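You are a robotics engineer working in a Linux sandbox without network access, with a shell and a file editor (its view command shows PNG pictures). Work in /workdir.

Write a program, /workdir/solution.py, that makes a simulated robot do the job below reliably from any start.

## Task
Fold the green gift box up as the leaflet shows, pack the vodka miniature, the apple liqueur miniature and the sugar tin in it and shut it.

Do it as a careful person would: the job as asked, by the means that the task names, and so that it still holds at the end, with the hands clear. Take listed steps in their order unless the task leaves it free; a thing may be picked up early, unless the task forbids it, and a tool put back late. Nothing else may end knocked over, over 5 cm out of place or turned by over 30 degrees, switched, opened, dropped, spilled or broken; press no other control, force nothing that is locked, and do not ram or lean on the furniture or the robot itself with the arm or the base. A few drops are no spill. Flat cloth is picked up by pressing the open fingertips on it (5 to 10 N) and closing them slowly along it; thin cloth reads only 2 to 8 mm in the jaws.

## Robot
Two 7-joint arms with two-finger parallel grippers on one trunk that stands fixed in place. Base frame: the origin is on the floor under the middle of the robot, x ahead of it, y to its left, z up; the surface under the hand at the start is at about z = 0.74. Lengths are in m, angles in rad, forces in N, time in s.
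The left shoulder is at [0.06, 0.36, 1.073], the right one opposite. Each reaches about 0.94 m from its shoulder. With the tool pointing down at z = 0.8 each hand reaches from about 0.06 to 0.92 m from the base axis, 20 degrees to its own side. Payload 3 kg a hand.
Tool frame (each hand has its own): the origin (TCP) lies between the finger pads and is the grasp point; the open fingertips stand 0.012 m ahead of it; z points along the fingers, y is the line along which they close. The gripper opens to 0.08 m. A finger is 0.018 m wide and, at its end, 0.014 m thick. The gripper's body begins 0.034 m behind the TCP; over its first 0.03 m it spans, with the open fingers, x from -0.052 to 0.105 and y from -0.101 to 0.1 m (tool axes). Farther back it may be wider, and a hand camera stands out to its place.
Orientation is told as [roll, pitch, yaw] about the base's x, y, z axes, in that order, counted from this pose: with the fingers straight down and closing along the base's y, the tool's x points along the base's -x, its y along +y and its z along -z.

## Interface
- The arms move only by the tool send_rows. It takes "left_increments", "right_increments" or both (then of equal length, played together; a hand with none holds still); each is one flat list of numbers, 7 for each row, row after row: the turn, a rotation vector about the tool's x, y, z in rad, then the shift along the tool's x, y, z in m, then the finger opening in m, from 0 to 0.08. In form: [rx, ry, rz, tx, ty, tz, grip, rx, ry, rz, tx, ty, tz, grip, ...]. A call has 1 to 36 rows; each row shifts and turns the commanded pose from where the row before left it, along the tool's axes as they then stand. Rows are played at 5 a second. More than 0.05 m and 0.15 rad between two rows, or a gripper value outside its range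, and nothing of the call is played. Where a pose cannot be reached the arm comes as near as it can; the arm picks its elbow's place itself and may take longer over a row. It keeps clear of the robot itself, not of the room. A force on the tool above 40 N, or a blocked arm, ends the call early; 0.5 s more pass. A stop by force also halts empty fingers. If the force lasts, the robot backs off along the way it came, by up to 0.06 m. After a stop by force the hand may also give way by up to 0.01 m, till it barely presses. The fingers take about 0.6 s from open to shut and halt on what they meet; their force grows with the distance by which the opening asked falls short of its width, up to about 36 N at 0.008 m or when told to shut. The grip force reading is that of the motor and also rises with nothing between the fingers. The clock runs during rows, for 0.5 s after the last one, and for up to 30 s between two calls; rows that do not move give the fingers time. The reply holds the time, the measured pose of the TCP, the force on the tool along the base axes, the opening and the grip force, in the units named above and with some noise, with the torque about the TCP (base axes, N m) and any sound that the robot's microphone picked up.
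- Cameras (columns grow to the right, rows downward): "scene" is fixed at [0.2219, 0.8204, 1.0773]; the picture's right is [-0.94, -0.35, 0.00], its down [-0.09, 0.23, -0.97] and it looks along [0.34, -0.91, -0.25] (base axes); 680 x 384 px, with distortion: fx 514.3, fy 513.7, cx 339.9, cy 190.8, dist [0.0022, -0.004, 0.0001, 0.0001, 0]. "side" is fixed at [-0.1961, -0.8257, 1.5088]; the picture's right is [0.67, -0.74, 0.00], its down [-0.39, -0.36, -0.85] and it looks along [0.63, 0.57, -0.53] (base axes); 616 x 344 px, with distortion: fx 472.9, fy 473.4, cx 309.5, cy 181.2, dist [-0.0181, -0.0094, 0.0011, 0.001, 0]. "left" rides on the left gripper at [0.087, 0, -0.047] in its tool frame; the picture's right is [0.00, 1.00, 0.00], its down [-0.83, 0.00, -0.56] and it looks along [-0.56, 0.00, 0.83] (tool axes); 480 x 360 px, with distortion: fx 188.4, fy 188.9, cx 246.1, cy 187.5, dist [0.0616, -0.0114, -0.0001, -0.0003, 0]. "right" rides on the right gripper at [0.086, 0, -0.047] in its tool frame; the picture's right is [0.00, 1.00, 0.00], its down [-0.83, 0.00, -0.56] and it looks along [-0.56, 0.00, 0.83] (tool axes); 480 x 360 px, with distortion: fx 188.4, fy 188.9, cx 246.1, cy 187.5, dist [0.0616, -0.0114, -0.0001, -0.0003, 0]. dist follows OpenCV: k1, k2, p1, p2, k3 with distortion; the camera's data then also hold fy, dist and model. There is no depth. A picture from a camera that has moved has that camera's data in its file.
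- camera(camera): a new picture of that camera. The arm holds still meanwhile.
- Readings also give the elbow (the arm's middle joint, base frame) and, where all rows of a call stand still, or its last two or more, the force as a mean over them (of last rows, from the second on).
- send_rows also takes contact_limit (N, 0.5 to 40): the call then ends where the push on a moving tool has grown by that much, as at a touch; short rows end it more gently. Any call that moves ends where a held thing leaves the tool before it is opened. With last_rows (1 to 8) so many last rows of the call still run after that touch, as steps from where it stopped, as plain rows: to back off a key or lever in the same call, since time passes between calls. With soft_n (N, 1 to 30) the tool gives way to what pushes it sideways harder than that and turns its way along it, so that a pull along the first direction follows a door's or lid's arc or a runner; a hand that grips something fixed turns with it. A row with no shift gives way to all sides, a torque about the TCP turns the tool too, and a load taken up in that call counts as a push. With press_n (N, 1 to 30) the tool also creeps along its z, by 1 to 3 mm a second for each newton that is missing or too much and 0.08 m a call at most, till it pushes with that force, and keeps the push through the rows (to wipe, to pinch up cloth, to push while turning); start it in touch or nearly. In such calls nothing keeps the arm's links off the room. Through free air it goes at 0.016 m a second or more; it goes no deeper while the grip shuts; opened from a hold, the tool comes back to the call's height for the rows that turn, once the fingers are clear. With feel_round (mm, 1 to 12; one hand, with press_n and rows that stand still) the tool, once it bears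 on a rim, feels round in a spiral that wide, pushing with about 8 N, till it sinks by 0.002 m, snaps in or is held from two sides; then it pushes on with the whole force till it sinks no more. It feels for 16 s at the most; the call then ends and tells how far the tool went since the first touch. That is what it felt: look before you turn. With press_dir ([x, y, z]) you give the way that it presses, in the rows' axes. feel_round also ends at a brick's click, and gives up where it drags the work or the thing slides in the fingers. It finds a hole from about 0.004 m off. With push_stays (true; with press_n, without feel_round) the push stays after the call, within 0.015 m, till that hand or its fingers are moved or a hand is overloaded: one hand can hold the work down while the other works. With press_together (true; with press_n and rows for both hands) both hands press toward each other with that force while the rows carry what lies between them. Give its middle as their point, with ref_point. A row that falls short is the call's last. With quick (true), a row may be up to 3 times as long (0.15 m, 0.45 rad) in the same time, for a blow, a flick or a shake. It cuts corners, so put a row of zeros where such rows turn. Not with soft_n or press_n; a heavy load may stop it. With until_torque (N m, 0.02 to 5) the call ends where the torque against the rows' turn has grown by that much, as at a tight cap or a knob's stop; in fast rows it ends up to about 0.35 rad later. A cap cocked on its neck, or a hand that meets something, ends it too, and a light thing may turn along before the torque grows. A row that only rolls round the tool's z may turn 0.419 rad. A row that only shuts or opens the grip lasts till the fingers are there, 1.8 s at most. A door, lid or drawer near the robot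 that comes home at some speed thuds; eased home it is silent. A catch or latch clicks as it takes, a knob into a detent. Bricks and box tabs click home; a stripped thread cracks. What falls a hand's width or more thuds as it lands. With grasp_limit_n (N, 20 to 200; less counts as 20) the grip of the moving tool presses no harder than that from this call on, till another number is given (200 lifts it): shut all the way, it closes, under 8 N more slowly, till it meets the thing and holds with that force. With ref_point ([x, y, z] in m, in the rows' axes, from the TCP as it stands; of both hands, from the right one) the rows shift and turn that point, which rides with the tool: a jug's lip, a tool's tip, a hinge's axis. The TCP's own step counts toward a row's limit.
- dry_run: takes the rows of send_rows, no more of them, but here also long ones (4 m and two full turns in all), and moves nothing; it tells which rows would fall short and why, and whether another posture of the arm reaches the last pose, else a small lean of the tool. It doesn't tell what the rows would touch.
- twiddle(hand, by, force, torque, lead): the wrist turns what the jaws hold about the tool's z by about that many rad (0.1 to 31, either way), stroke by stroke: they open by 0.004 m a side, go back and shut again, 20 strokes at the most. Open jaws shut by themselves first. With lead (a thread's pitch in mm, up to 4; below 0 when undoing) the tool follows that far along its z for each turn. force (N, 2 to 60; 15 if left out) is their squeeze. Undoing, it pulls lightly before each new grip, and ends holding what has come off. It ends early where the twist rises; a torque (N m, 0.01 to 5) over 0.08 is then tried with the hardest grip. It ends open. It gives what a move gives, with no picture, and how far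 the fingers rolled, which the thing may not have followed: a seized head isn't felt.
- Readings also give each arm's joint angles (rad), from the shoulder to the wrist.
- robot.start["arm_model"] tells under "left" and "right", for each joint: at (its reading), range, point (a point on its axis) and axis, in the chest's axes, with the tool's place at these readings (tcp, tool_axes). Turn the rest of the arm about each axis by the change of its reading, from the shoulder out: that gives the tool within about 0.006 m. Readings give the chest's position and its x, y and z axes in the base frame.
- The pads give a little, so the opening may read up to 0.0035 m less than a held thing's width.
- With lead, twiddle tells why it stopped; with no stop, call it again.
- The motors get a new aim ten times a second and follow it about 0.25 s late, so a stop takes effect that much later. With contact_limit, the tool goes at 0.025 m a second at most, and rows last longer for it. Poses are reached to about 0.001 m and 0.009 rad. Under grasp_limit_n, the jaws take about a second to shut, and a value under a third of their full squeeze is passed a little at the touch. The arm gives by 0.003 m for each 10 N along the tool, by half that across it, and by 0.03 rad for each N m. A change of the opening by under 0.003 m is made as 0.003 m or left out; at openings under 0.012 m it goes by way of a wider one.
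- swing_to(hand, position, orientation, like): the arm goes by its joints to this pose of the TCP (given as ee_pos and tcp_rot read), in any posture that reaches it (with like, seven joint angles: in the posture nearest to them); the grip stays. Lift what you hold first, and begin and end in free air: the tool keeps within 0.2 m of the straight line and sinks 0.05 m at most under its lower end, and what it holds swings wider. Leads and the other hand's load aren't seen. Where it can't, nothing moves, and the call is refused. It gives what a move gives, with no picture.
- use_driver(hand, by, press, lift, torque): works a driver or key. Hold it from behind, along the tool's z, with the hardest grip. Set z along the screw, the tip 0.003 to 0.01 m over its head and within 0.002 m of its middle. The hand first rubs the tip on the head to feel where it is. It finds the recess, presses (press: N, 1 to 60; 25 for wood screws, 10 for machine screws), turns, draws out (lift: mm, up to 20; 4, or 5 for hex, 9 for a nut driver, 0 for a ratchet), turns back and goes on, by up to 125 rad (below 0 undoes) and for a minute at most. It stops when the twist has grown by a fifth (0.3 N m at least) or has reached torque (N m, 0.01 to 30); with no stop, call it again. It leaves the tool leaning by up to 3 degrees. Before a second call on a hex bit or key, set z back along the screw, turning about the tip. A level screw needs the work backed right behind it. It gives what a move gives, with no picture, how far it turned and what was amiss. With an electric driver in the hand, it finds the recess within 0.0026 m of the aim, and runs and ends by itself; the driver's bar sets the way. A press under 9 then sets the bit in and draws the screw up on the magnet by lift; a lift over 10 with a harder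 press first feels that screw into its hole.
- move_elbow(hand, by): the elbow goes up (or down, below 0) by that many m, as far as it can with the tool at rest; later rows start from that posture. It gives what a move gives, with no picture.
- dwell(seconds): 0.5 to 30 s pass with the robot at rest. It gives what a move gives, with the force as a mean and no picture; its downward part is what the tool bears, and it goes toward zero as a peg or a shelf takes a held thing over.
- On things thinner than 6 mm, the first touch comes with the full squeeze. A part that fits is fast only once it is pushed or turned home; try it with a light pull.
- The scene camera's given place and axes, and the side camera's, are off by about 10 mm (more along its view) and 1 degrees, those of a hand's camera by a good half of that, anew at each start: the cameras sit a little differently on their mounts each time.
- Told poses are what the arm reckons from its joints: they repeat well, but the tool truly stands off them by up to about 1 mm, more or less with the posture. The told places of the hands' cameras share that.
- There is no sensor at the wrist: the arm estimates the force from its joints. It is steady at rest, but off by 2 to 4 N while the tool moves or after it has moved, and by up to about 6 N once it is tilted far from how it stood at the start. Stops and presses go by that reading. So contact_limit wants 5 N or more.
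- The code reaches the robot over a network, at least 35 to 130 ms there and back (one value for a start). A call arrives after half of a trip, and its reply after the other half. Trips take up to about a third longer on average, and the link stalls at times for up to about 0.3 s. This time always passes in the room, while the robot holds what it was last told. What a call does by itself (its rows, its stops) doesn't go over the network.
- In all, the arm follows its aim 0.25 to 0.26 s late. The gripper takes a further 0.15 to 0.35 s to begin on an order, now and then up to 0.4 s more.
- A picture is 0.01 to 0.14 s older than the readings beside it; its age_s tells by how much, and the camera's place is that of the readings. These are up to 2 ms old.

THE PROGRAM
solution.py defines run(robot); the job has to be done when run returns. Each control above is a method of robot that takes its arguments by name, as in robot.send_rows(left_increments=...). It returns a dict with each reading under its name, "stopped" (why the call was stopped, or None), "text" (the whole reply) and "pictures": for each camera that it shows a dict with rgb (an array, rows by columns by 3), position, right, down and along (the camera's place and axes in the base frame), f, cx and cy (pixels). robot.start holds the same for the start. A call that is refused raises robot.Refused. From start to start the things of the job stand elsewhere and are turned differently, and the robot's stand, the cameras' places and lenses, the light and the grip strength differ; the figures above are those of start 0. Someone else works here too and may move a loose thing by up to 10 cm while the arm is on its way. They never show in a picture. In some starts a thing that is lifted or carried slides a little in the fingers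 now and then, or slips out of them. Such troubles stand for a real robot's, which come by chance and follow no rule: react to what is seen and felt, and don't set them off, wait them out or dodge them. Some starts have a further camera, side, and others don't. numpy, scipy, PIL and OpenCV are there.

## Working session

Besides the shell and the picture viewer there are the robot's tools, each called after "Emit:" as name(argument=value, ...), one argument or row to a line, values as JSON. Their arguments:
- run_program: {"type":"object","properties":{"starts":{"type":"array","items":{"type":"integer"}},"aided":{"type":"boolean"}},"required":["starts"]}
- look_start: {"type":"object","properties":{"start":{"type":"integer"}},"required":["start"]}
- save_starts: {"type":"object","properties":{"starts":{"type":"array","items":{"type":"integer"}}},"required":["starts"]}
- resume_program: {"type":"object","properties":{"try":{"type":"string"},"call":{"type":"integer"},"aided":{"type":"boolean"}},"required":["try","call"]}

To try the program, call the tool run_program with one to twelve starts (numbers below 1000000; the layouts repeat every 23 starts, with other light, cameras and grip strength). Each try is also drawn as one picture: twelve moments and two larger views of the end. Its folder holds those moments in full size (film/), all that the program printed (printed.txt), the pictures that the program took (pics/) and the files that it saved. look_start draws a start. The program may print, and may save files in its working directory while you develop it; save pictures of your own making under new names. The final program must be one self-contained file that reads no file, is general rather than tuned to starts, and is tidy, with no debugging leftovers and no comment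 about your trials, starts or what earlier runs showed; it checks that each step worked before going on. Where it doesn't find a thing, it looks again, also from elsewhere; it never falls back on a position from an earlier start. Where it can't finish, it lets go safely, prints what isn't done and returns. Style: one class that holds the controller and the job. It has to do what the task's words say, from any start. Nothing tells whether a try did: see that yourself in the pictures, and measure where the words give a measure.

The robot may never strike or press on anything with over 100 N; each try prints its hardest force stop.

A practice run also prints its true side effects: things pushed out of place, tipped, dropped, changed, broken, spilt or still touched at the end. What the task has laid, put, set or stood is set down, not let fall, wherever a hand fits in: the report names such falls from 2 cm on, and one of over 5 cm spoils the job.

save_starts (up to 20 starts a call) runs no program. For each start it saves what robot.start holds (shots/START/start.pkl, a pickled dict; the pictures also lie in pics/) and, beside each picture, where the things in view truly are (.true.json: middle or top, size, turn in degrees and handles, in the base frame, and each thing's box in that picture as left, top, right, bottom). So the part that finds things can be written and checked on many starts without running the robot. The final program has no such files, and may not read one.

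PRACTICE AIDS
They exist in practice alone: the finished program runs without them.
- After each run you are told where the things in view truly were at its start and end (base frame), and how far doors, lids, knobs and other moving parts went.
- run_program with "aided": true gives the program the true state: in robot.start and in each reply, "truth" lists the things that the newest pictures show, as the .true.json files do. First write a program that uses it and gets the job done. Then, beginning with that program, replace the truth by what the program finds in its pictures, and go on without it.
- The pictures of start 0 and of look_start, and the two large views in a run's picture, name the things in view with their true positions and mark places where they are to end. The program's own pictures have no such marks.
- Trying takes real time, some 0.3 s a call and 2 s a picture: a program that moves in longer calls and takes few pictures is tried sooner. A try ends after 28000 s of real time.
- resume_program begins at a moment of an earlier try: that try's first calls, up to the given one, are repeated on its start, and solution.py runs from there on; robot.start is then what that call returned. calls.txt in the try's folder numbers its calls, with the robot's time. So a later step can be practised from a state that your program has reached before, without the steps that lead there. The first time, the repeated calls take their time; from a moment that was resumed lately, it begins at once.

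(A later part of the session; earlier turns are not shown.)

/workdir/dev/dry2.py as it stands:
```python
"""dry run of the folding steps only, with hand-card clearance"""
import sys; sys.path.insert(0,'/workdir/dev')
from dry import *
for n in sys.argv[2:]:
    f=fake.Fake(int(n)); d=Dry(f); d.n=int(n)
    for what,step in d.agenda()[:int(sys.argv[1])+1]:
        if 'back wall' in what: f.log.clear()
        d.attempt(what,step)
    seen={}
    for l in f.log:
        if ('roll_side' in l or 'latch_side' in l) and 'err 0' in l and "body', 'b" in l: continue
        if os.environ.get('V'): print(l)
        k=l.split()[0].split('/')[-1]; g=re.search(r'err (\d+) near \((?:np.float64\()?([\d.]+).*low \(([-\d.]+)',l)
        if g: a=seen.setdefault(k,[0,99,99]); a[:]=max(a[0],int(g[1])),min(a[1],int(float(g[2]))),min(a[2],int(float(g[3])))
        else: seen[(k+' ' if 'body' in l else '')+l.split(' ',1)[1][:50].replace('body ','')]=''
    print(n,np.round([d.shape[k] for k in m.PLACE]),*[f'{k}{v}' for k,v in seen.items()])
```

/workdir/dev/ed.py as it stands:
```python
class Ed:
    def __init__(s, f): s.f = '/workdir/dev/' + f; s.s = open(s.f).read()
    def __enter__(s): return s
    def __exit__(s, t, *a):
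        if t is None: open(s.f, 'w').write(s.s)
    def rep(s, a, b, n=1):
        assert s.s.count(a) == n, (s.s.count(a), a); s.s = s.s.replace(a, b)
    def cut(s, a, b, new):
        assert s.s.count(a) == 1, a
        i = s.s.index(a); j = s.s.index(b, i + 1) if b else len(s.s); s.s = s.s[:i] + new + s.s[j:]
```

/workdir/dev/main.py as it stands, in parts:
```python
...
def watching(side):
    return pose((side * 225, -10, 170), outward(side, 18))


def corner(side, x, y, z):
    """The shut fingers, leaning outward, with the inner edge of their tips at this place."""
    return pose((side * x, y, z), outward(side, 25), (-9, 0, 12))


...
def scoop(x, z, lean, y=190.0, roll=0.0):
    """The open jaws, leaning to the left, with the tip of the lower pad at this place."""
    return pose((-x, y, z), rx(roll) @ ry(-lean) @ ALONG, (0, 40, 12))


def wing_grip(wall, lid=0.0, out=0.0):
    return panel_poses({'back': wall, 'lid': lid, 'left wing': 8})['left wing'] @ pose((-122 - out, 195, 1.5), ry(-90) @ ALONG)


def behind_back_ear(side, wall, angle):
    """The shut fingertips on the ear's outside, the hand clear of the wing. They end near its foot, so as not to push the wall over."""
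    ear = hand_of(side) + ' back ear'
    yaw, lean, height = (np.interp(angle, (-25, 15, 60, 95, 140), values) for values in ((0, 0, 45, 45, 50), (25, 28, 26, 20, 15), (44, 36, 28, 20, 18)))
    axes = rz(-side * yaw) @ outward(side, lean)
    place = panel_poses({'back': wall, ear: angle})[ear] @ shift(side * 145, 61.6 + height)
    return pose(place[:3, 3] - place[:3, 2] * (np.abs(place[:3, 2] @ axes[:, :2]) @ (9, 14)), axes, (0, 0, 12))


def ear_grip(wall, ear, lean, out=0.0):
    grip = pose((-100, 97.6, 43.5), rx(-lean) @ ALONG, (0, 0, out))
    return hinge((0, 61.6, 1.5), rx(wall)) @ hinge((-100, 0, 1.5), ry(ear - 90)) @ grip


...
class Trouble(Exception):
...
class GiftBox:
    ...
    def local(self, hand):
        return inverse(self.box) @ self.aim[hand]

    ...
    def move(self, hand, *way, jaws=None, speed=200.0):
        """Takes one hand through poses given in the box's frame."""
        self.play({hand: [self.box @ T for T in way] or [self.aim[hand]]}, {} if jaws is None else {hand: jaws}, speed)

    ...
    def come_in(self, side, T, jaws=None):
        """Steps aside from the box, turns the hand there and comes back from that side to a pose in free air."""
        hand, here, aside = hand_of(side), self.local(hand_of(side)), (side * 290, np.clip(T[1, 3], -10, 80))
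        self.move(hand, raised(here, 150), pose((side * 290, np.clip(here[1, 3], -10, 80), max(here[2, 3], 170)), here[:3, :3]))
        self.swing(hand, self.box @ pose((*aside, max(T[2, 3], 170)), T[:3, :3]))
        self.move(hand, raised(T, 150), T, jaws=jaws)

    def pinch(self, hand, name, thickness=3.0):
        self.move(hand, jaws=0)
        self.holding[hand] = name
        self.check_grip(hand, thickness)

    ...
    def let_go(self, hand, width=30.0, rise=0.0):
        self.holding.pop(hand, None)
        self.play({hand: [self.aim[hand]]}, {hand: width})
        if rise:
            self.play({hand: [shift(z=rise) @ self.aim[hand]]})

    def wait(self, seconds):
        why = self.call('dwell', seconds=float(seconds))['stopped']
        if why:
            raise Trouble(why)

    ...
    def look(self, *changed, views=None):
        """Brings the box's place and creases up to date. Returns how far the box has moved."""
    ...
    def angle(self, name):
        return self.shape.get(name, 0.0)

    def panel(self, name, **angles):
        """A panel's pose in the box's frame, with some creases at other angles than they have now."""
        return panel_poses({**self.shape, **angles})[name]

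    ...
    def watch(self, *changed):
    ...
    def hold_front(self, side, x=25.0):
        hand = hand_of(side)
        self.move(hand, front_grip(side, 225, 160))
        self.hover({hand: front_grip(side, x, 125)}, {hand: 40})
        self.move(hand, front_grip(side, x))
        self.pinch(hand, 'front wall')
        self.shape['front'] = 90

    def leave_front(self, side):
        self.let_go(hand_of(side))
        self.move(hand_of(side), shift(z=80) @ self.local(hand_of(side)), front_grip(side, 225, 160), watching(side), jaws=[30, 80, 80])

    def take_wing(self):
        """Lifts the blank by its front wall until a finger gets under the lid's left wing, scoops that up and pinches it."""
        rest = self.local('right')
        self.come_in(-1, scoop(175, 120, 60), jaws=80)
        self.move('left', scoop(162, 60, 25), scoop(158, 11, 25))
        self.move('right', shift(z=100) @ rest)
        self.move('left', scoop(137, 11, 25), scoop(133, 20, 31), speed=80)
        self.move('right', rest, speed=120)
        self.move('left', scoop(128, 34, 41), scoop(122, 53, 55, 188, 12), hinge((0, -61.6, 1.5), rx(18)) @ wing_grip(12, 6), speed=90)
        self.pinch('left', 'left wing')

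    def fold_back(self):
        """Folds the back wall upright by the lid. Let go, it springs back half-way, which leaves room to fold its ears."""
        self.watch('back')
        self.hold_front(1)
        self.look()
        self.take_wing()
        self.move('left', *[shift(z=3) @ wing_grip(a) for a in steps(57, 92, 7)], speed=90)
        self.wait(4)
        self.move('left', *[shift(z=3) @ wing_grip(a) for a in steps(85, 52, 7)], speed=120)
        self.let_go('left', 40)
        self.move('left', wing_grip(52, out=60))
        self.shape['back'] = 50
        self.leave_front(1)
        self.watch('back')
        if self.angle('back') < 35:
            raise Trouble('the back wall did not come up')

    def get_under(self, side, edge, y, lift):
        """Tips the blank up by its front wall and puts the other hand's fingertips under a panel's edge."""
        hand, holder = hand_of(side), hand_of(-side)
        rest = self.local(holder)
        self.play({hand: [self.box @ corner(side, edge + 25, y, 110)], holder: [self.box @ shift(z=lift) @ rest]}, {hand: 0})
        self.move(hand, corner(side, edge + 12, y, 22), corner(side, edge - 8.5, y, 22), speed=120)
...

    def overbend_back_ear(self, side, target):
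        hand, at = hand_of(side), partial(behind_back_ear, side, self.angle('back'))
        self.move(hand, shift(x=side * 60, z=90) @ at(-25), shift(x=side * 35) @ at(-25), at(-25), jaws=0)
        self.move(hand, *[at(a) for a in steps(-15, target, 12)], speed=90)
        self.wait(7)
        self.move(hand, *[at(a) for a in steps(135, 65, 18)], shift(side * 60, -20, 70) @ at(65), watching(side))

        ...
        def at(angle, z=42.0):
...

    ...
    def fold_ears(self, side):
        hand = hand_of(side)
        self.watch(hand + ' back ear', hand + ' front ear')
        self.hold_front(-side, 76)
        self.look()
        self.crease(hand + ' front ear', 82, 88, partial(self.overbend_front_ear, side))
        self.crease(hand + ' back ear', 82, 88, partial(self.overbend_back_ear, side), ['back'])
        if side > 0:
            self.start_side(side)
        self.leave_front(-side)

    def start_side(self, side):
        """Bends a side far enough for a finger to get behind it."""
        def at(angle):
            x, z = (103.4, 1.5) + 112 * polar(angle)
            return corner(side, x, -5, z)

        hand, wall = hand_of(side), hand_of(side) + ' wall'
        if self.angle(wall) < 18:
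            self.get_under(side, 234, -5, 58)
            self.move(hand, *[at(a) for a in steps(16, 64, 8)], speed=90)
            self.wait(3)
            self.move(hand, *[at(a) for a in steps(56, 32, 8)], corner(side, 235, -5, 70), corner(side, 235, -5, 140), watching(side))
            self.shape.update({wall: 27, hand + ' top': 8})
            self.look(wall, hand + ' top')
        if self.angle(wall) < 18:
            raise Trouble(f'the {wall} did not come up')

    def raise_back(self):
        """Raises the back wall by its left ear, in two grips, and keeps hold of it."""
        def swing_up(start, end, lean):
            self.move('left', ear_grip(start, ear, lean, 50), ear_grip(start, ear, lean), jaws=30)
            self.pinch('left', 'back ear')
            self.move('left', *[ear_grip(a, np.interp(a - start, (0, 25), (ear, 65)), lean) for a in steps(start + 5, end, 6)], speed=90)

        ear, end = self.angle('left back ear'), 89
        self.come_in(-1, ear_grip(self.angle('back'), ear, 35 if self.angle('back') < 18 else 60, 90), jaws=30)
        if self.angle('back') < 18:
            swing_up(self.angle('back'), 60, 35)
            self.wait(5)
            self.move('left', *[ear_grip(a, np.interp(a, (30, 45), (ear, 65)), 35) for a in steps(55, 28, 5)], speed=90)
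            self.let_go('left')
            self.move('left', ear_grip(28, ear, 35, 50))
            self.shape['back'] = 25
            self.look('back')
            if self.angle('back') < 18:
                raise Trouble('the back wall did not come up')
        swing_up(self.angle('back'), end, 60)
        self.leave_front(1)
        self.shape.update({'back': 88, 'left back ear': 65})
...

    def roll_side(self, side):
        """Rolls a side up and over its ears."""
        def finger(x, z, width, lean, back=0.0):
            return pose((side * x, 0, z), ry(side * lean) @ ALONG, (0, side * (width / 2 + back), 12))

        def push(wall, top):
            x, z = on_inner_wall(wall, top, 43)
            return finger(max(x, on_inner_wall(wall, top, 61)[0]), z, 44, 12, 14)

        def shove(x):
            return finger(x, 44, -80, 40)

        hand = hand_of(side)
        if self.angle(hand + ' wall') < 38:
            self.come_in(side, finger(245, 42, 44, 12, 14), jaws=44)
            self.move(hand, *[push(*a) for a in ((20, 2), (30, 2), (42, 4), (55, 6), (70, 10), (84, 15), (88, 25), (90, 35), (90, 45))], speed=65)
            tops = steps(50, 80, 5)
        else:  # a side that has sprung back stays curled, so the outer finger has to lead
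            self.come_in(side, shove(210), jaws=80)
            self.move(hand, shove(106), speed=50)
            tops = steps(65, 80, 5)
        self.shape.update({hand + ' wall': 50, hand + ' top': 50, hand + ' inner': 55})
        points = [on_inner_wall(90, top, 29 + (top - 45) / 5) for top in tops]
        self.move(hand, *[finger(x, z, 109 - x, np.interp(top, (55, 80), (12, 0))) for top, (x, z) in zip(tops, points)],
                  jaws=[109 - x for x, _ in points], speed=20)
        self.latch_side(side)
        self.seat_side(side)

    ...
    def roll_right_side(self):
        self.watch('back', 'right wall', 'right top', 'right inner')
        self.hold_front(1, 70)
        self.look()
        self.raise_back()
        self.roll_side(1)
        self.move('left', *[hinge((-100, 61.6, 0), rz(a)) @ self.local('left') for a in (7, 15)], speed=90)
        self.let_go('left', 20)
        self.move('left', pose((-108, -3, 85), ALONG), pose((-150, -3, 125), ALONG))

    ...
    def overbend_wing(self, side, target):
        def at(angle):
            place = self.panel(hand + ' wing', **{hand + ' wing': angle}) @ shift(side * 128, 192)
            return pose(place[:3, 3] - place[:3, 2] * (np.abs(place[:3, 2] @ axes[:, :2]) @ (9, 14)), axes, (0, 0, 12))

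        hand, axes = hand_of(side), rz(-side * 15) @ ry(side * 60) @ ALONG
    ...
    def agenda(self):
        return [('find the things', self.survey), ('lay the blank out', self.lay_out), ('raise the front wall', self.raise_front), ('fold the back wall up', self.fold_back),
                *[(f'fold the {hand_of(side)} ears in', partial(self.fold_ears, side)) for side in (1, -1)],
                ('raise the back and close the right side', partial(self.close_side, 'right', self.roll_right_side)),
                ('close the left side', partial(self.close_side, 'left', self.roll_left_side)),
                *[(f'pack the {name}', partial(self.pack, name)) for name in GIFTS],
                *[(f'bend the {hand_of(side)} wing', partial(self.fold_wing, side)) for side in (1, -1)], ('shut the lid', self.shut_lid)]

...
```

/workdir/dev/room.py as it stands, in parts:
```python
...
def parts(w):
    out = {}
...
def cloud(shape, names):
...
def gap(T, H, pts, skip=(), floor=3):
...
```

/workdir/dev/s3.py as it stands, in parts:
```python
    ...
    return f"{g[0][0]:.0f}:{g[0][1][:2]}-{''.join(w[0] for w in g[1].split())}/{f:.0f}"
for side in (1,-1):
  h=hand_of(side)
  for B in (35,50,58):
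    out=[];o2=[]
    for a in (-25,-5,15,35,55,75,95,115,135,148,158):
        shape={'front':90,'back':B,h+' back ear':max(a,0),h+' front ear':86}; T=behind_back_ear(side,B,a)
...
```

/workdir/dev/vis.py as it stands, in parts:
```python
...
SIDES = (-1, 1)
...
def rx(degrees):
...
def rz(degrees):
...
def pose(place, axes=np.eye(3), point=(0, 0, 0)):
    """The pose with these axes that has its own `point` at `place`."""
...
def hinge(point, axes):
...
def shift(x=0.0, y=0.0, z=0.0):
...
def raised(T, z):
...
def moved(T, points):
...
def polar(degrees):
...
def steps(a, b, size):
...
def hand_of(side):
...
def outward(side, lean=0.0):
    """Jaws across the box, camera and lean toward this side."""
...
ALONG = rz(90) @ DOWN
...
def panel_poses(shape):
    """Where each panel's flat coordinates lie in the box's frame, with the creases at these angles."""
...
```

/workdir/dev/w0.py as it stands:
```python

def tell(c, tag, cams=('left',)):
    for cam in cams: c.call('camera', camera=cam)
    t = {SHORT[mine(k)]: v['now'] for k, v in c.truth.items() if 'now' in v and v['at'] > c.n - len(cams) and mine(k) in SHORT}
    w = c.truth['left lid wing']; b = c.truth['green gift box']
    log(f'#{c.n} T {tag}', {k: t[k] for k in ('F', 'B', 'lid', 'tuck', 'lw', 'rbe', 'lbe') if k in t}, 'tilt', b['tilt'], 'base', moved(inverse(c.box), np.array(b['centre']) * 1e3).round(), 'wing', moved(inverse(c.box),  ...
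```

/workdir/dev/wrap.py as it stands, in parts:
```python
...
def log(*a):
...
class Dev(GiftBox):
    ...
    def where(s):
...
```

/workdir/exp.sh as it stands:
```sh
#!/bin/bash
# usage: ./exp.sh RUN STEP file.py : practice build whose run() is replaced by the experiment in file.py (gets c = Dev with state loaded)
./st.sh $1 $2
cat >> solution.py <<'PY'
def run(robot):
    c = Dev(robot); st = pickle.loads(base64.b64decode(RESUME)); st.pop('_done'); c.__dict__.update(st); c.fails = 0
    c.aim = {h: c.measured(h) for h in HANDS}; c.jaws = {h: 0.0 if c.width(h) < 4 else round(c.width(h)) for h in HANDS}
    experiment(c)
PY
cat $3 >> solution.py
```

```bash
cd /workdir/dev && python3 - <<'E'
from ed import Ed
with Ed('main.py') as e:
    e.cut("    yaw, lean, height = (np.interp","    axes = rz(-side * yaw)",'''    stroke = np.array([(-20, 0, 27, 59, 44), (15, 5, 28, 53, 36), (55, 45, 26, 46, 28), (95, 45, 20, 45, 20), (145, 50, 20, 45, 18)]).T
    yaw, lean, radius, height = (np.interp(angle, stroke[0], values) for values in stroke[1:])
''')
    e.rep("side * 145, 61.6 + height","side * (100 + radius), 61.6 + height")
    e.cut("        self.move(hand, shift(x=side * 60, z=90) @ at(-25)","        self.wait(7)",'''        start = max(self.angle(hand + ' back ear'), 0) - 20
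        self.move(hand, shift(x=side * 70, z=90) @ at(start), shift(x=side * 35) @ at(start), at(start), jaws=0)
        self.move(hand, *[at(a) for a in steps(start + 8, target, 12)], speed=90)
''')
with Ed('s3.py') as e:
    e.rep("(-25,-5,","(-20,-5,"); e.rep("(35,50,58)","(40,50,56)"); e.rep("for side in (1,-1)","for side in (-1,)")
E
OMP_NUM_THREADS=1 python3 s3.py; LOW=24 OMP_NUM_THREADS=1 python3 dry2.py 5 15 11
cd ..; cat dev/w0.py > dev/w2.py; cat >> dev/w2.py <<'E'
def experiment(c):
    real = c.play
    def play(*a, **k):
        real(*a, **k); w = c.where()
        if any(x in w for x in ('take_wing', 'back_ear')) or w.endswith('fold_back'): tell(c, w.split('/')[-1], ('scene',))
    c.play = play
    for i, (what, step) in list(enumerate(c.agenda()))[3:6]:
        log('==', i, what)
        try: step()
        except Trouble as t: print(t); break
    print('clock', c.state['clock'])
E
./exp.sh 074_start107 2 dev/w2.py 2>/dev/null
```

```text
left 40 6:bb-lw/3 15:bb-lw/10 18:bo-lw/20 20:bo-lfe/29 9:bo-lfe/37 16:bo-lfe/43 17:bo-f/47 17:bo-f/47 18:bo-f/40 12:ca-lfe/33 7:ca-lfe/28
    ear -4:f--lbe/3 -7:f--lbe/10 -6:f--lbe/20 -7:f--lbe/29 -5:f--lbe/37 -2:f--lbe/43 1:f--lbe/47 1:f--lbe/47 1:f--lbe/40 1:f--lbe/33 0:f+-lbe/28
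left 50 -3:bb-lw/11 7:bb-lw/16 19:bb-lw/24 20:bo-lfe/31 9:bo-lfe/37 13:bo-f/42 15:bo-f/44 14:bo-f/43 12:bo-f/38 8:bo-lw/31 3:bo-lw/28
    ear -0:f--lbe/11 -6:f--lbe/16 -5:f--lbe/24 -6:f--lbe/31 -5:f--lbe/37 -1:f--lbe/42 1:f--lbe/44 1:f--lbe/43 1:f--lbe/38 1:f--lbe/31 2:f+-lbe/28
left 56 -9:bb-lw/16 2:bb-lw/20 13:bb-lw/26 21:bo-lfe/32 9:bo-lfe/36 10:bo-f/40 12:bo-f/41 12:bo-f/40 9:bo-f/35 6:bo-lw/31 0:bo-lw/28
    ear 2:f--lbe/16 -6:f--lbe/20 -5:f--lbe/26 -6:f--lbe/32 -6:f--lbe/36 -2:f--lbe/40 1:f--lbe/41 1:f--lbe/40 1:f--lbe/35 1:f+-lbe/31 3:f+-lbe/28
15 [470. 110. -90.] take_wing[0, 99, 23] fold_back[0, 99, 22] let_go[0, 99, 22] dev62 l [-20 -23   2] overbend_back_ear[0, 23, 18]
11 [390. 202. -93.] take_wing[0, 99, 23] fold_back[0, 99, 22] let_go[0, 99, 22] dev61 l [-22 -26  -7] hold_front {'left shoulder': 293} hover {'left shoulder': 294} overbend_back_ear[0, 23, 18] overbend_front_ear {'left shoulder': 294}
resume 074_start107 call 51
```

```bash
cd /workdir && sed -i "s/start = max(self.angle(hand + ' back ear'), 0) - 20/start = max(self.angle(hand + ' back ear'), 0) - 14/" dev/main.py && ./exp.sh 074_start107 2 dev/w2.py 2>/dev/null
```

```text
resume 074_start107 call 51
```

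Emit:
resume_program(
  try="074_start107",
  call=51,
  aided=true,
)

```text
start 107: the program ran to its end; ended at 365 s after 129 calls; force stops 0; side effects: none; picture: runs/089_start107/film.png
truly, at the start (base frame, m): green gift box middle [0.491, 0.072, 0.741], turned -87.0 degrees; vodka miniature middle [0.456, -0.221, 0.75], turned -141.0 degrees; green gift box inside top [0.495, 0.072, 0.743], turned -87.0 degrees; apple liqueur miniature middle [0.648, -0.145, 0.75], turned 180.0 degrees; sugar tin middle [0.75, 0.375, 0.749], turned 60.0 degrees; green gift box left inner wall middle [0.478, 0.275, 0.741], turned to 0.0 degrees (shut 90.0, open 0.0); green gift box left wall top middle [0.481, 0.241, 0.741], turned to 0.0 degrees (shut 90.0, open 0.0); green gift box left back ear middle [0.575, 0.204, 0.741], turned to 0.0 degrees (shut 90.0, open 0.0); green gift box left outer wall middle [0.483, 0.206, 0.741], turned to 0.0 degrees (shut 90.0, open 0.0); green gift box right inner wall middle [0.503, -0.132, 0.741], turned to 0.0 degrees (shut 90.0, open 0.0); green gift box left lid wing middle [0.669, 0.198, 0.741], turned to 0.0 degrees (shut 90.0, open 0.0); green gift box right wall top middle [0.501, -0.098, 0.741], turned to 0.0 degrees (shut 90.0, open 0.0); green gift box left front ear middle [0.392, 0.193, 0.741], turned to -0.0 degrees (shut 90.0, open 0.0); green gift box right back ear middle [0.59, -0.05, 0.741], turned to 0.0 degrees (shut 90.0, open 0.0); green gift box right outer wall middle [0.499, -0.063, 0.741], turned to 0.0 degrees (shut 90.0, open 0.0); green gift box back wall middle [0.584, 0.077, 0.741], turned to -0.0 degrees (shut 90.0, open 0.0)
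truly, at the end (base frame, m): green gift box middle [0.478, 0.109, 0.741], turned -90.0 degrees; vodka miniature middle [0.456, -0.221, 0.75], turned -141.0 degrees; green gift box inside top [0.482, 0.109, 0.743], turned -90.0 degrees; apple liqueur miniature middle [0.648, -0.145, 0.75], turned 180.0 degrees; sugar tin middle [0.75, 0.375, 0.749], turned 60.0 degrees; green gift box right inner wall middle [0.477, -0.081, 0.792], turned to 5.0 degrees (shut 90.0, open 0.0); green gift box right wall top middle [0.477, -0.054, 0.771], turned to 6.0 degrees (shut 90.0, open 0.0); green gift box left inner wall middle [0.48, 0.313, 0.742], turned to -0.0 degrees (shut 90.0, open 0.0); green gift box left wall top middle [0.479, 0.278, 0.742], turned to -0.0 degrees (shut 90.0, open 0.0); green gift box right outer wall middle [0.477, -0.023, 0.756], turned to 26.5 degrees (shut 90.0, open 0.0); green gift box right front ear middle [0.443, 0.007, 0.772], turned to 85.3 degrees (shut 90.0, open 0.0); green gift box left front ear middle [0.444, 0.211, 0.772], turned to 84.7 degrees (shut 90.0, open 0.0); green gift box left outer wall middle [0.479, 0.244, 0.742], turned to 0.2 degrees (shut 90.0, open 0.0); green gift box right back ear middle [0.546, 0.006, 0.782], turned to 86.3 degrees (shut 90.0, open 0.0); green gift box left back ear middle [0.548, 0.21, 0.782], turned to 85.7 degrees (shut 90.0, open 0.0); green gift box right lid wing middle [0.636, -0.008, 0.818], turned to 0.1 degrees (shut 90.0, open 0.0)
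truly, parts that move: green gift box left inner wall turns from 90 (shut) to 0 (open) degrees: 0 at the start, 0 to 0 on the way, -0 at the end; green gift box left wall top turns from 90 (shut) to 0 (open) degrees: 0 at the start, 0 to 0 on the way, -0 at the end; green gift box left back ear turns from 90 (shut) to 0 (open) degrees: 0 at the start, 0 to 146.9 on the way, 85.7 at the end; green gift box left outer wall turns from 90 (shut) to 0 (open) degrees: 0 at the start, 0 to 0.7 on the way, 0.2 at the end; green gift box right inner wall turns from 90 (shut) to 0 (open) degrees: 0 at the start, 0 to 11.5 on the way, 5 at the end; green gift box left lid wing turns from 90 (shut) to 0 (open) degrees: 0 at the start, 0 to 8.3 on the way, 1.3 at the end; green gift box right wall top turns from 90 (shut) to 0 (open) degrees: 0 at the start, 0 to 13.8 on the way, 6 at the end; green gift box left front ear turns from 90 (shut) to 0 (open) degrees: -0 at the start, -14.2 to 144.4 on the way, 84.7 at the end
clock 364.9
```

```bash
cd /workdir; grep -E " T |LOOK.*(crease|fold_back)" runs/089_start107/log.txt | sed "s/'//g" | cut -c1-150; grep -E "take_wing|fold_back l|fold_back/wait" runs/089_start107/log.txt | grep -v " T " | cut -c1-140
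```

```text
#59 LOOK fold_back/watch/look 0.87 0.5s d=[-0.4  0.1  0.3]
#67 LOOK fold_back/look 0.88 0.1s d=[-0.1  1.   0.4]
#69 T come_in {F: 89.9, B: -0.0, rbe: 0.2} tilt 0 base [ 1. -1.  2.] wing [-115.  200.    1.]
#74 T come_in {F: 90.0, B: -0.0, lw: 0.1, rbe: 0.2, lbe: 0.0} tilt 0 base [ 1. -1.  2.] wing [-136.  198.    2.]
#76 T take_wing {F: 90.0, B: -0.0, lid: 0.0, tuck: 0.0, lw: 0.1, lbe: 0.0} tilt 0 base [ 1. -1.  2.] wing [-136.  198.    2.]
#78 T take_wing {F: 74.1, B: -0.0, lid: 0.2, tuck: 0.0, lw: 0.1, lbe: 0.0} tilt 16 base [ 1. -3. 84.] wing [-136.  188.   30.]
#80 T take_wing {F: 75.3, B: 0.0, lid: 0.2, tuck: 0.0, lw: 1.3, lbe: 0.0} tilt 15 base [ 2. -2. 85.] wing [-133.  192.   35.]
#82 T take_wing {F: 96.4, B: 0.4, lid: 0.2, tuck: 0.0, lw: 3.1, lbe: 0.0} tilt 7 base [2. 0. 9.] wing [-132.  199.   35.]
#84 T take_wing {F: 107.5, B: 1.4, lid: 0.4, tuck: 0.0, lw: 3.2, lbe: 0.0} tilt 18 base [ 2. -3. 21.] wing [-135.  184.   88.]
#86 T pinch {F: 109.6, B: 6.5, lid: 8.8, tuck: 0.0, lw: 8.3, lbe: 0.0} tilt 20 base [ 2. -3. 23.] wing [-134.  168.  120.]
#88 T fold_back {F: 93.8, B: 84.9, lid: 5.1, tuck: 0.0, lw: 8.1, lbe: 0.0} tilt 3 base [ 1. -3.  4.] wing [-136.   51.  143.]
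#91 T fold_back {F: 92.7, B: 47.7, lid: 1.6, tuck: 0.0, lw: 8.2, rbe: 0.2, lbe: 0.0} tilt 3 base [ 1. -1.  4.] wing [-135.  142.  118.]
#94 T fold_back {F: 90.1, B: 40.6, lw: 1.4, lbe: 0.0} tilt 0 base [ 1. -1.  2.] wing [-136.  163.   93.]
#106 LOOK fold_back/watch/look 0.81 0.5s d=[0.7 0.6 0.2]
#128 LOOK fold_ears/crease/look 0.84 0.5s d=[0.1 0.4 0.2] rfe=85.4-0.3
#130 T overbend_back_ear {F: 90.0, rbe: 0.7} tilt 0 base [-1.  1.  2.] wing [-135.  164.   93.]
#132 T overbend_back_ear {F: 89.7, B: 41.5, lid: 2.1, rbe: 147.3} tilt 0 base [ 0. -0.  2.] wing [-135.  164.   93.]
#135 T overbend_back_ear {F: 89.6, B: 37.7, lbe: 0.0} tilt 0 base [ 0. -0.  2.] wing [-135.  164.   93.]
#137 LOOK fold_ears/crease/look 0.86 0.8s d=[0.1 0.6 0.2] B=37.7+1.5
#169 LOOK fold_ears/crease/look 0.85 0.4s d=[0.8 0.1 0.5] lfe=84.8+1.7 rt=6.0+8.1 ri=5.1-5.1
#171 T overbend_back_ear {F: 89.9, lw: 1.3, rbe: 86.3, lbe: 0.2} tilt 0 base [ 1. -1.  2.] wing [-135.  168.   88.]
#173 T overbend_back_ear {F: 89.8, B: 42.1, lid: 2.0, lw: 1.3, lbe: 146.9} tilt 0 base [ 1. -1.  2.] wing [-136.  161.   96.]
#176 T overbend_back_ear {F: 89.7, B: 37.3, rbe: 86.3} tilt 0 base [ 0. -1.  2.] wing [-136.  161.   96.]
#178 LOOK fold_ears/crease/look 0.87 0.8s d=[0.9 1.1 0.5] B=37.3+1.3 rt=6.0+8.2 ri=5.0-5.0
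#68 fold_back/take_wing/come_in l [-291.  -10.  170.] w=79.7 F=[ 0  1 -1] r [ 25. -62.  52.] w=2.9 F=[-1 -1 -1] 
#70 take_wing/come_in/swing l [-290.   20.  170.] w=79.7 F=[1 0 0] r [ 25. -62.  52.] w=2.9 F=[-1  0 -1] 
#71 take_wing/come_in/swing l [-290.   50.  170.] w=79.7 F=[ 1  1 -1] r [ 25. -62.  52.] w=2.9 F=[-1 -1 -1] 
#72 take_wing/come_in/swing l [-290.   81.  170.] w=79.7 F=[ 3 -1  0] r [ 25. -62.  52.] w=2.9 F=[-1 -1 -1] 
#73 fold_back/take_wing/come_in l [-165.  190.  161.] w=79.7 F=[ 1 -2  0] r [ 25. -62.  52.] w=2.9 F=[ 1 -2  0] 
#75 fold_back/take_wing l [-127.  190.   39.] w=79.7 F=[2 0 1] r [ 25. -62.  52.] w=2.9 F=[ 0 -1 -2] 
#77 fold_back/take_wing l [-127.  190.   39.] w=79.7 F=[3 0 1] r [ 25. -62. 152.] w=2.9 F=[ 0 -1 -3] 
#79 fold_back/take_wing l [-105.  190.   51.] w=79.7 F=[-1 -1  0] r [ 25. -62. 152.] w=2.9 F=[ 1 -1 -1] 
#81 fold_back/take_wing l [-105.  190.   51.] w=79.7 F=[ 0 -1 -2] r [ 25. -62.  52.] w=2.9 F=[1 0 2] 
#83 fold_back/take_wing l [-122.  164.  116.] w=79.7 F=[3 0 0] r [ 26. -62.  52.] w=2.9 F=[0 0 0] 
#85 fold_back/take_wing/pinch l [-122.  164.  115.] w=2.9 F=[2 0 0] r [ 25. -62.  52.] w=2.9 F=[-1  0  1] 
#87 fold_back l [-123.   53.  138.] w=2.9 F=[0 3 0] r [ 26. -63.  52.] w=2.9 F=[ 1 -4  0] 
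#89 fold_back/wait l [-123.   53.  138.] w=2.9 F=[0 3 0] r [ 26. -63.  52.] w=2.9 F=[ 1 -4  0] 
#90 fold_back l [-123.  140.  112.] w=2.9 F=[ 2 -2 -1] r [ 25. -62.  52.] w=2.9 F=[ 1 -1 -1] 
#93 fold_back l [-181.  134.  114.] w=39.8 F=[ 3  0 -1] r [ 25. -62.  52.] w=2.9 F=[ 0 -2  0] 
```

```bash
cd /workdir/dev && python3 - <<'E'
from ed import Ed
with Ed('main.py') as e:
    e.cut("    def take_wing(self):","    def overbend_back_ear",'''    def take_wing(self):
        """Lifts the blank by its front wall until a finger gets under the lid's left wing, scoops that up and pinches it."""
        rest = self.local('right')
        self.come_in(-1, scoop(175, 120, 60), jaws=80)
        self.move('left', scoop(162, 60, 25), scoop(158, 11, 25))
        self.move('right', shift(z=100 if self.angle('back') < 12 else 0) @ rest)
        self.move('left', scoop(137, 11, 25), scoop(133, 20, 31), speed=80)
        self.move('right', rest, speed=80)
        self.move('left', scoop(128, 34, 41), scoop(122, 55, 55, 188, 12), hinge((0, -61.6, 1.5), rx(18)) @ wing_grip(12, 6), speed=90)
        self.pinch('left', 'left wing')

    def fold_back(self):
        """Folds the back wall upright by the lid. Let go, it springs back half-way."""
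        self.hold_front(1)
        self.look()
        self.take_wing()
        self.move('left', *[shift(z=1.5) @ wing_grip(a) for a in steps(57, 98, 7)], speed=90)
        self.wait(5)
        self.move('left', *[shift(z=1.5) @ wing_grip(a) for a in steps(90, 52, 7)], speed=120)
        self.let_go('left', 50)
        self.move('left', wing_grip(52, out=60))
        self.leave_front(1)
        self.shape['back'] = 47
        self.watch('back')
        if self.angle('back') < 35:
            raise Trouble('the back wall did not come up')

    def raise_back(self, *changed):
        self.watch('back', *changed)
        if self.angle('back') < 33:
            self.fold_back()

''')
    e.rep("    return pose(place[:3, 3] - place[:3, 2] * (np.abs(place[:3, 2] @ axes[:, :2]) @ (9, 14)), axes, (0, 0, 12))\n\n\ndef ear_grip","    return raised(fingertips_on(place, axes), 20)\n\n\ndef ear_grip")
    e.rep("def behind_back_ear(",'''def fingertips_on(place, axes):
    """The shut fingers with these axes, their tips touching a place on a panel from its outside."""
    return pose(place[:3, 3] - place[:3, 2] * (np.abs(place[:3, 2] @ axes[:, :2]) @ (9, 14)), axes, (0, 0, 12))


def behind_back_ear(''')
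    e.rep('''            place = self.panel(hand + ' wing', **{hand + ' wing': angle}) @ shift(side * 128, 192)
            return pose(place[:3, 3] - place[:3, 2] * (np.abs(place[:3, 2] @ axes[:, :2]) @ (9, 14)), axes, (0, 0, 12))
''','''            return fingertips_on(self.panel(hand + ' wing', **{hand + ' wing': angle}) @ shift(side * 128, 192), axes)
''')
    e.rep("self.watch(hand + ' back ear', hand + ' front ear')","self.raise_back(hand + ' back ear', hand + ' front ear')")
    e.cut("    def start_side(self","    def roll_side(self",'''    def start_side(self, side):
        """Tips the blank up by its front wall to get under a side, and bends that far enough for a finger to get behind it."""
        def at(angle):
            x, z = (103.4, 1.5) + 112 * polar(angle)
            return corner(side, x, -25, z)

        hand, holder, wall = hand_of(side), hand_of(-side), hand_of(side) + ' wall'
        if self.angle(wall) < 18:
            rest = self.local(holder)
            self.play({hand: [self.box @ corner(side, 259, -25, 110)], holder: [self.box @ shift(z=58) @ rest]}, {hand: 0})
            self.move(hand, corner(side, 246, -25, 22), corner(side, 225.5, -25, 22), speed=120)
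            self.move(holder, rest, speed=80)
            self.move(hand, *[at(a) for a in steps(16, 64, 8)], speed=90)
            self.wait(3)
            self.move(hand, *[at(a) for a in steps(56, 32, 8)], corner(side, 235, -25, 70), corner(side, 235, -25, 140), watching(side))
            self.shape.update({wall: 27, hand + ' top': 8})
            self.look(wall, hand + ' top')
        if self.angle(wall) < 18:
            raise Trouble(f'the {wall} did not come up')

    def hold_back(self):
        """Draws the back wall upright again by its left ear, and keeps hold of it."""
        start, ear, end = self.angle('back'), self.angle('left back ear'), 89
        self.come_in(-1, ear_grip(start, ear, 90), jaws=30)
        self.move('left', ear_grip(start, ear, 50), ear_grip(start, ear))
        self.pinch('left', 'back ear')
        self.move('left', *[ear_grip(a, np.interp(a - start, (0, 25), (ear, 65))) for a in steps(start + 5, end, 6)], speed=90)
        self.leave_front(1)
        self.shape.update({'back': 88, 'left back ear': 65})
        for _ in range(3):
            self.look('back')
            if self.angle('back') > 86.5:
                return
            end += min(89 - self.angle('back'), 10)
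            self.move('left', ear_grip(end, 65), speed=40)
        raise Trouble('the back wall does not stand upright')

''')
    e.rep("def ear_grip(wall, ear, lean, out=0.0):\n    grip = pose((-100, 97.6, 43.5), rx(-lean) @ ALONG","def ear_grip(wall, ear, out=0.0):\n    grip = pose((-100, 97.6, 43.5), rx(-60) @ ALONG")
    e.rep("self.watch('back', 'right wall', 'right top', 'right inner')\n        self.hold_front(1, 70)\n        self.look()\n        self.raise_back()","self.raise_back('right wall', 'right top', 'right inner')\n        self.hold_front(1, 70)\n        self.look()\n        self.hold_back()")
    e.rep("""('raise the front wall', self.raise_front), ('fold the back wall up', self.fold_back),
                *[(f'fold the {hand_of(side)} ears in', partial(self.fold_ears, side)) for side in (1, -1)],
                ('raise the back and close the right side',""","""
                ('raise the front wall', self.raise_front), ('raise the back wall', self.raise_back),
                *[(f'fold the {hand_of(side)} ears in', partial(self.fold_ears, side)) for side in SIDES],
                ('close the right side',""")
    e.rep("self.lay_out), \n","self.lay_out),\n")
E
cd ..; cd dev; (LOW=21 OMP_NUM_THREADS=1 python3 dry2.py 7 $(seq 0 11) > /tmp/a.txt & LOW=21 OMP_NUM_THREADS=1 python3 dry2.py 7 $(seq 12 22) > /tmp/b.txt; wait); cat /tmp/a.txt /tmp/b.txt | cut -c1-260
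```

```text
0 [518. 112. -93.] overbend_back_ear[0, 25, 17]
1 [470.  30. -90.] overbend_back_ear[0, 25, 17]
2 [470.  -2. -87.] overbend_back_ear[0, 25, 17]
3 [462.  68. -87.] dev88 l [-20 -27  10] overbend_back_ear[0, 25, 17]
4 [454. 142. -93.] dev62 l [-21 -22  -3] overbend_back_ear[0, 25, 17]
5 [494. 168. -87.] overbend_back_ear[0, 25, 17]
6 [502.  -0. -90.] overbend_back_ear[0, 25, 17]
7 [470.  88. -87.] dev62 l [-20 -26   7] overbend_back_ear[0, 25, 17]
8 [438.  40. -90.] dev62 l [-21 -25  11] overbend_back_ear[0, 25, 17]
9 [438. 102. -93.] dev62 l [-21 -23   2] overbend_back_ear[0, 25, 17]
10 [470. 108. -87.] dev93 l [-20 -26   5] overbend_back_ear[0, 25, 17]
11 [390. 202. -93.] dev61 l [-22 -26  -7] overbend_front_ear {'left shoulder': 294} overbend_back_ear[0, 25, 17] hold_front {'left shoulder': 293} hover {'left shoulder': 294}
12 [462.  30. -90.] overbend_back_ear[0, 25, 17]
13 [518.  80. -90.] overbend_back_ear[0, 25, 17]
14 [462.  -0. -90.] overbend_back_ear[0, 25, 17]
15 [470. 110. -90.] dev62 l [-21 -23   2] overbend_back_ear[0, 25, 17]
16 [462. 100. -90.] dev62 l [-21 -24   3] overbend_back_ear[0, 25, 17]
17 [422. 110. -90.] dev62 l [-22 -27   4] overbend_back_ear[0, 25, 17]
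18 [502.  60. -90.] overbend_back_ear[0, 25, 17]
19 [446. 142. -93.] dev73 l [-21 -22  -3] overbend_back_ear[0, 25, 17]
20 [478.  38. -87.] overbend_back_ear[0, 25, 17]
21 [470.  10. -90.] overbend_back_ear[0, 25, 17]
22 [454.  62. -93.] dev62 l [-21 -22   5] overbend_back_ear[0, 25, 17]
```

```bash
cd /workdir/dev && cat > s4.py <<'E'
from room import *
exec(open('/workdir/dev/vis.py').read()+open('/workdir/dev/main.py').read())
H=parts(0); res=[]
C={B:(cloud({'front':90,'back':B,'right front ear':86},['back','lid','tuck','right wing','front','right front ear']),cloud({'back':B},['right back ear'])) for B in (38,45,52)}
for yaw,lean,roll,rad,h,a in itertools.product((-15,0,15),(22,24,26),(0,6,12),(54,58),(40,46),(-8,-14)):
    g=[]
    for B in C:
        place=panel_poses({'back':B,'right back ear':a})['right back ear']@shift(100+rad,61.6+h)
        T=raised(fingertips_on(place,rz(-yaw)@rx(roll)@outward(1,lean)),27)
        g.append((gap(T,H,C[B][0],(),None)[0],moved(T,H['cam'][0])[:,2].min()-20,gap(T,H,C[B][1],(),None)[0]+8,157.5-moved(T,np.r_[H['f+'][0],H['f-'][0]])[:,0].min()-4))
    g=np.min(g,0); res.append((g.min().round(1),(yaw,lean,roll,rad,h,a),g.round()))
for r in sorted(res,key=lambda r:-r[0])[:8]: print(*r)
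print([r for r in sorted(res,key=lambda r:-r[0]) if r[1][2]==0][:3])
E
OMP_NUM_THREADS=1 python3 s4.py
```

```text
1.8 (0, 24, 6, 58, 46, -14) [4. 3. 2. 8.]
1.7 (0, 24, 12, 58, 46, -8) [9. 2. 2. 6.]
1.6 (0, 22, 6, 58, 46, -14) [4. 7. 2. 8.]
1.6 (0, 24, 0, 58, 46, -8) [3. 5. 2. 6.]
1.5 (0, 24, 6, 58, 46, -8) [7. 3. 1. 6.]
1.4 (0, 22, 0, 58, 46, -8) [2. 8. 1. 6.]
1.3 (0, 22, 12, 58, 46, -8) [7. 6. 1. 6.]
1.1 (0, 22, 6, 58, 46, -8) [7. 7. 1. 6.]
[(np.float64(1.6), (0, 24, 0, 58, 46, -8), array([3., 5., 2., 6.])), (np.float64(1.4), (0, 22, 0, 58, 46, -8), array([2., 8., 1., 6.])), (np.float64(1.0), (0, 26, 0, 54, 46, -8), array([ 3.,  1.,  1., 10.]))]
```

```bash
cd /workdir/dev && python3 - <<'E'
from ed import Ed
with Ed('main.py') as e:
    e.cut("def behind_back_ear(","def ear_grip",'''def behind_back_ear(side, wall, angle):
    """The hand keeps clear of the wing, and its fingertips end near the ear's foot, where they do not push the wall over."""
    yaw, lean, roll, radius, height = (np.interp(angle, (-10, 15, 55, 95, 145), values) for values in (
        (0, 5, 45, 45, 50), (23, 27, 26, 20, 20), (6, 2, 0, 0, 0), (58, 53, 46, 45, 45), (46, 36, 28, 20, 18)))
    ear = hand_of(side) + ' back ear'
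    place = panel_poses({'back': wall, ear: angle})[ear] @ shift(side * (100 + radius), 61.6 + height)
    return raised(fingertips_on(place, rz(-side * yaw) @ rx(roll) @ outward(side, lean)), 27)


''')
    e.rep("back ear'), 0) - 14","back ear') - 10, 0) - 10")
with Ed('s3.py') as e: e.rep("(-20,-5,","(-10,0,"); e.rep("(40,50,56)","(35,45,52)")
E
OMP_NUM_THREADS=1 python3 s3.py;  LOW=26 OMP_NUM_THREADS=1 python3 dry2.py 7 15; cd ..; UNTIL=7 FAILS=3 ./st.sh
```

```text
left 35 7:bo-lw/11 11:bo-lw/11 15:bo-lw/18 17:bo-lfe/28 10:bo-lfe/36 18:bo-lfe/44 19:bo-f/48 19:bo-f/48 20:ca-lfe/41 12:ca-lfe/33 8:ca-lfe/27
    ear -8:f--lbe/11 -9:f--lbe/11 -7:f--lbe/18 -7:f--lbe/28 -5:f--lbe/36 -1:f--lbe/44 1:f--lbe/48 1:f--lbe/48 1:f--lbe/41 1:f--lbe/33 -0:f+-lbe/27
left 45 10:bo-lw/14 13:bo-lw/17 17:bo-lw/22 18:bo-lfe/30 9:bo-lfe/37 15:bo-lfe/43 16:bo-f/45 16:bo-f/45 15:bo-f/39 11:ca-lfe/32 7:ca-lfe/28
    ear -6:f--lbe/14 -8:f--lbe/17 -7:f--lbe/22 -6:f--lbe/30 -6:f--lbe/37 -2:f--lbe/43 0:f--lbe/45 1:f--lbe/45 1:f--lbe/39 1:f--lbe/32 1:f+-lbe/28
left 52 6:bb-lw/19 11:bb-lw/21 18:bo-lw/24 19:bo-lfe/31 8:bo-lfe/37 12:bo-f/41 14:bo-f/43 13:bo-f/42 11:bo-f/37 7:bo-lw/31 2:bo-lw/28
    ear -3:f--lbe/19 -8:f--lbe/21 -5:f--lbe/24 -6:f--lbe/31 -5:f--lbe/37 -1:f--lbe/41 1:f--lbe/43 1:f--lbe/42 1:f--lbe/37 1:f--lbe/31 2:f+-lbe/28
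15 [470. 110. -90.] take_wing[0, 99, 24] fold_back[0, 99, 21] let_go[0, 99, 21] leave_front[0, 99, 25] dev62 l [-21 -23   2] start_side[0, 99, 24]
```

```bash
cd /workdir && sed -i "s/self.move('left', wing_grip(52, out=60))/self.move('left', shift(z=10) @ wing_grip(52, out=60))/" dev/main.py && UNTIL=7 FAILS=3 ./st.sh
```

```text
(no output)
```

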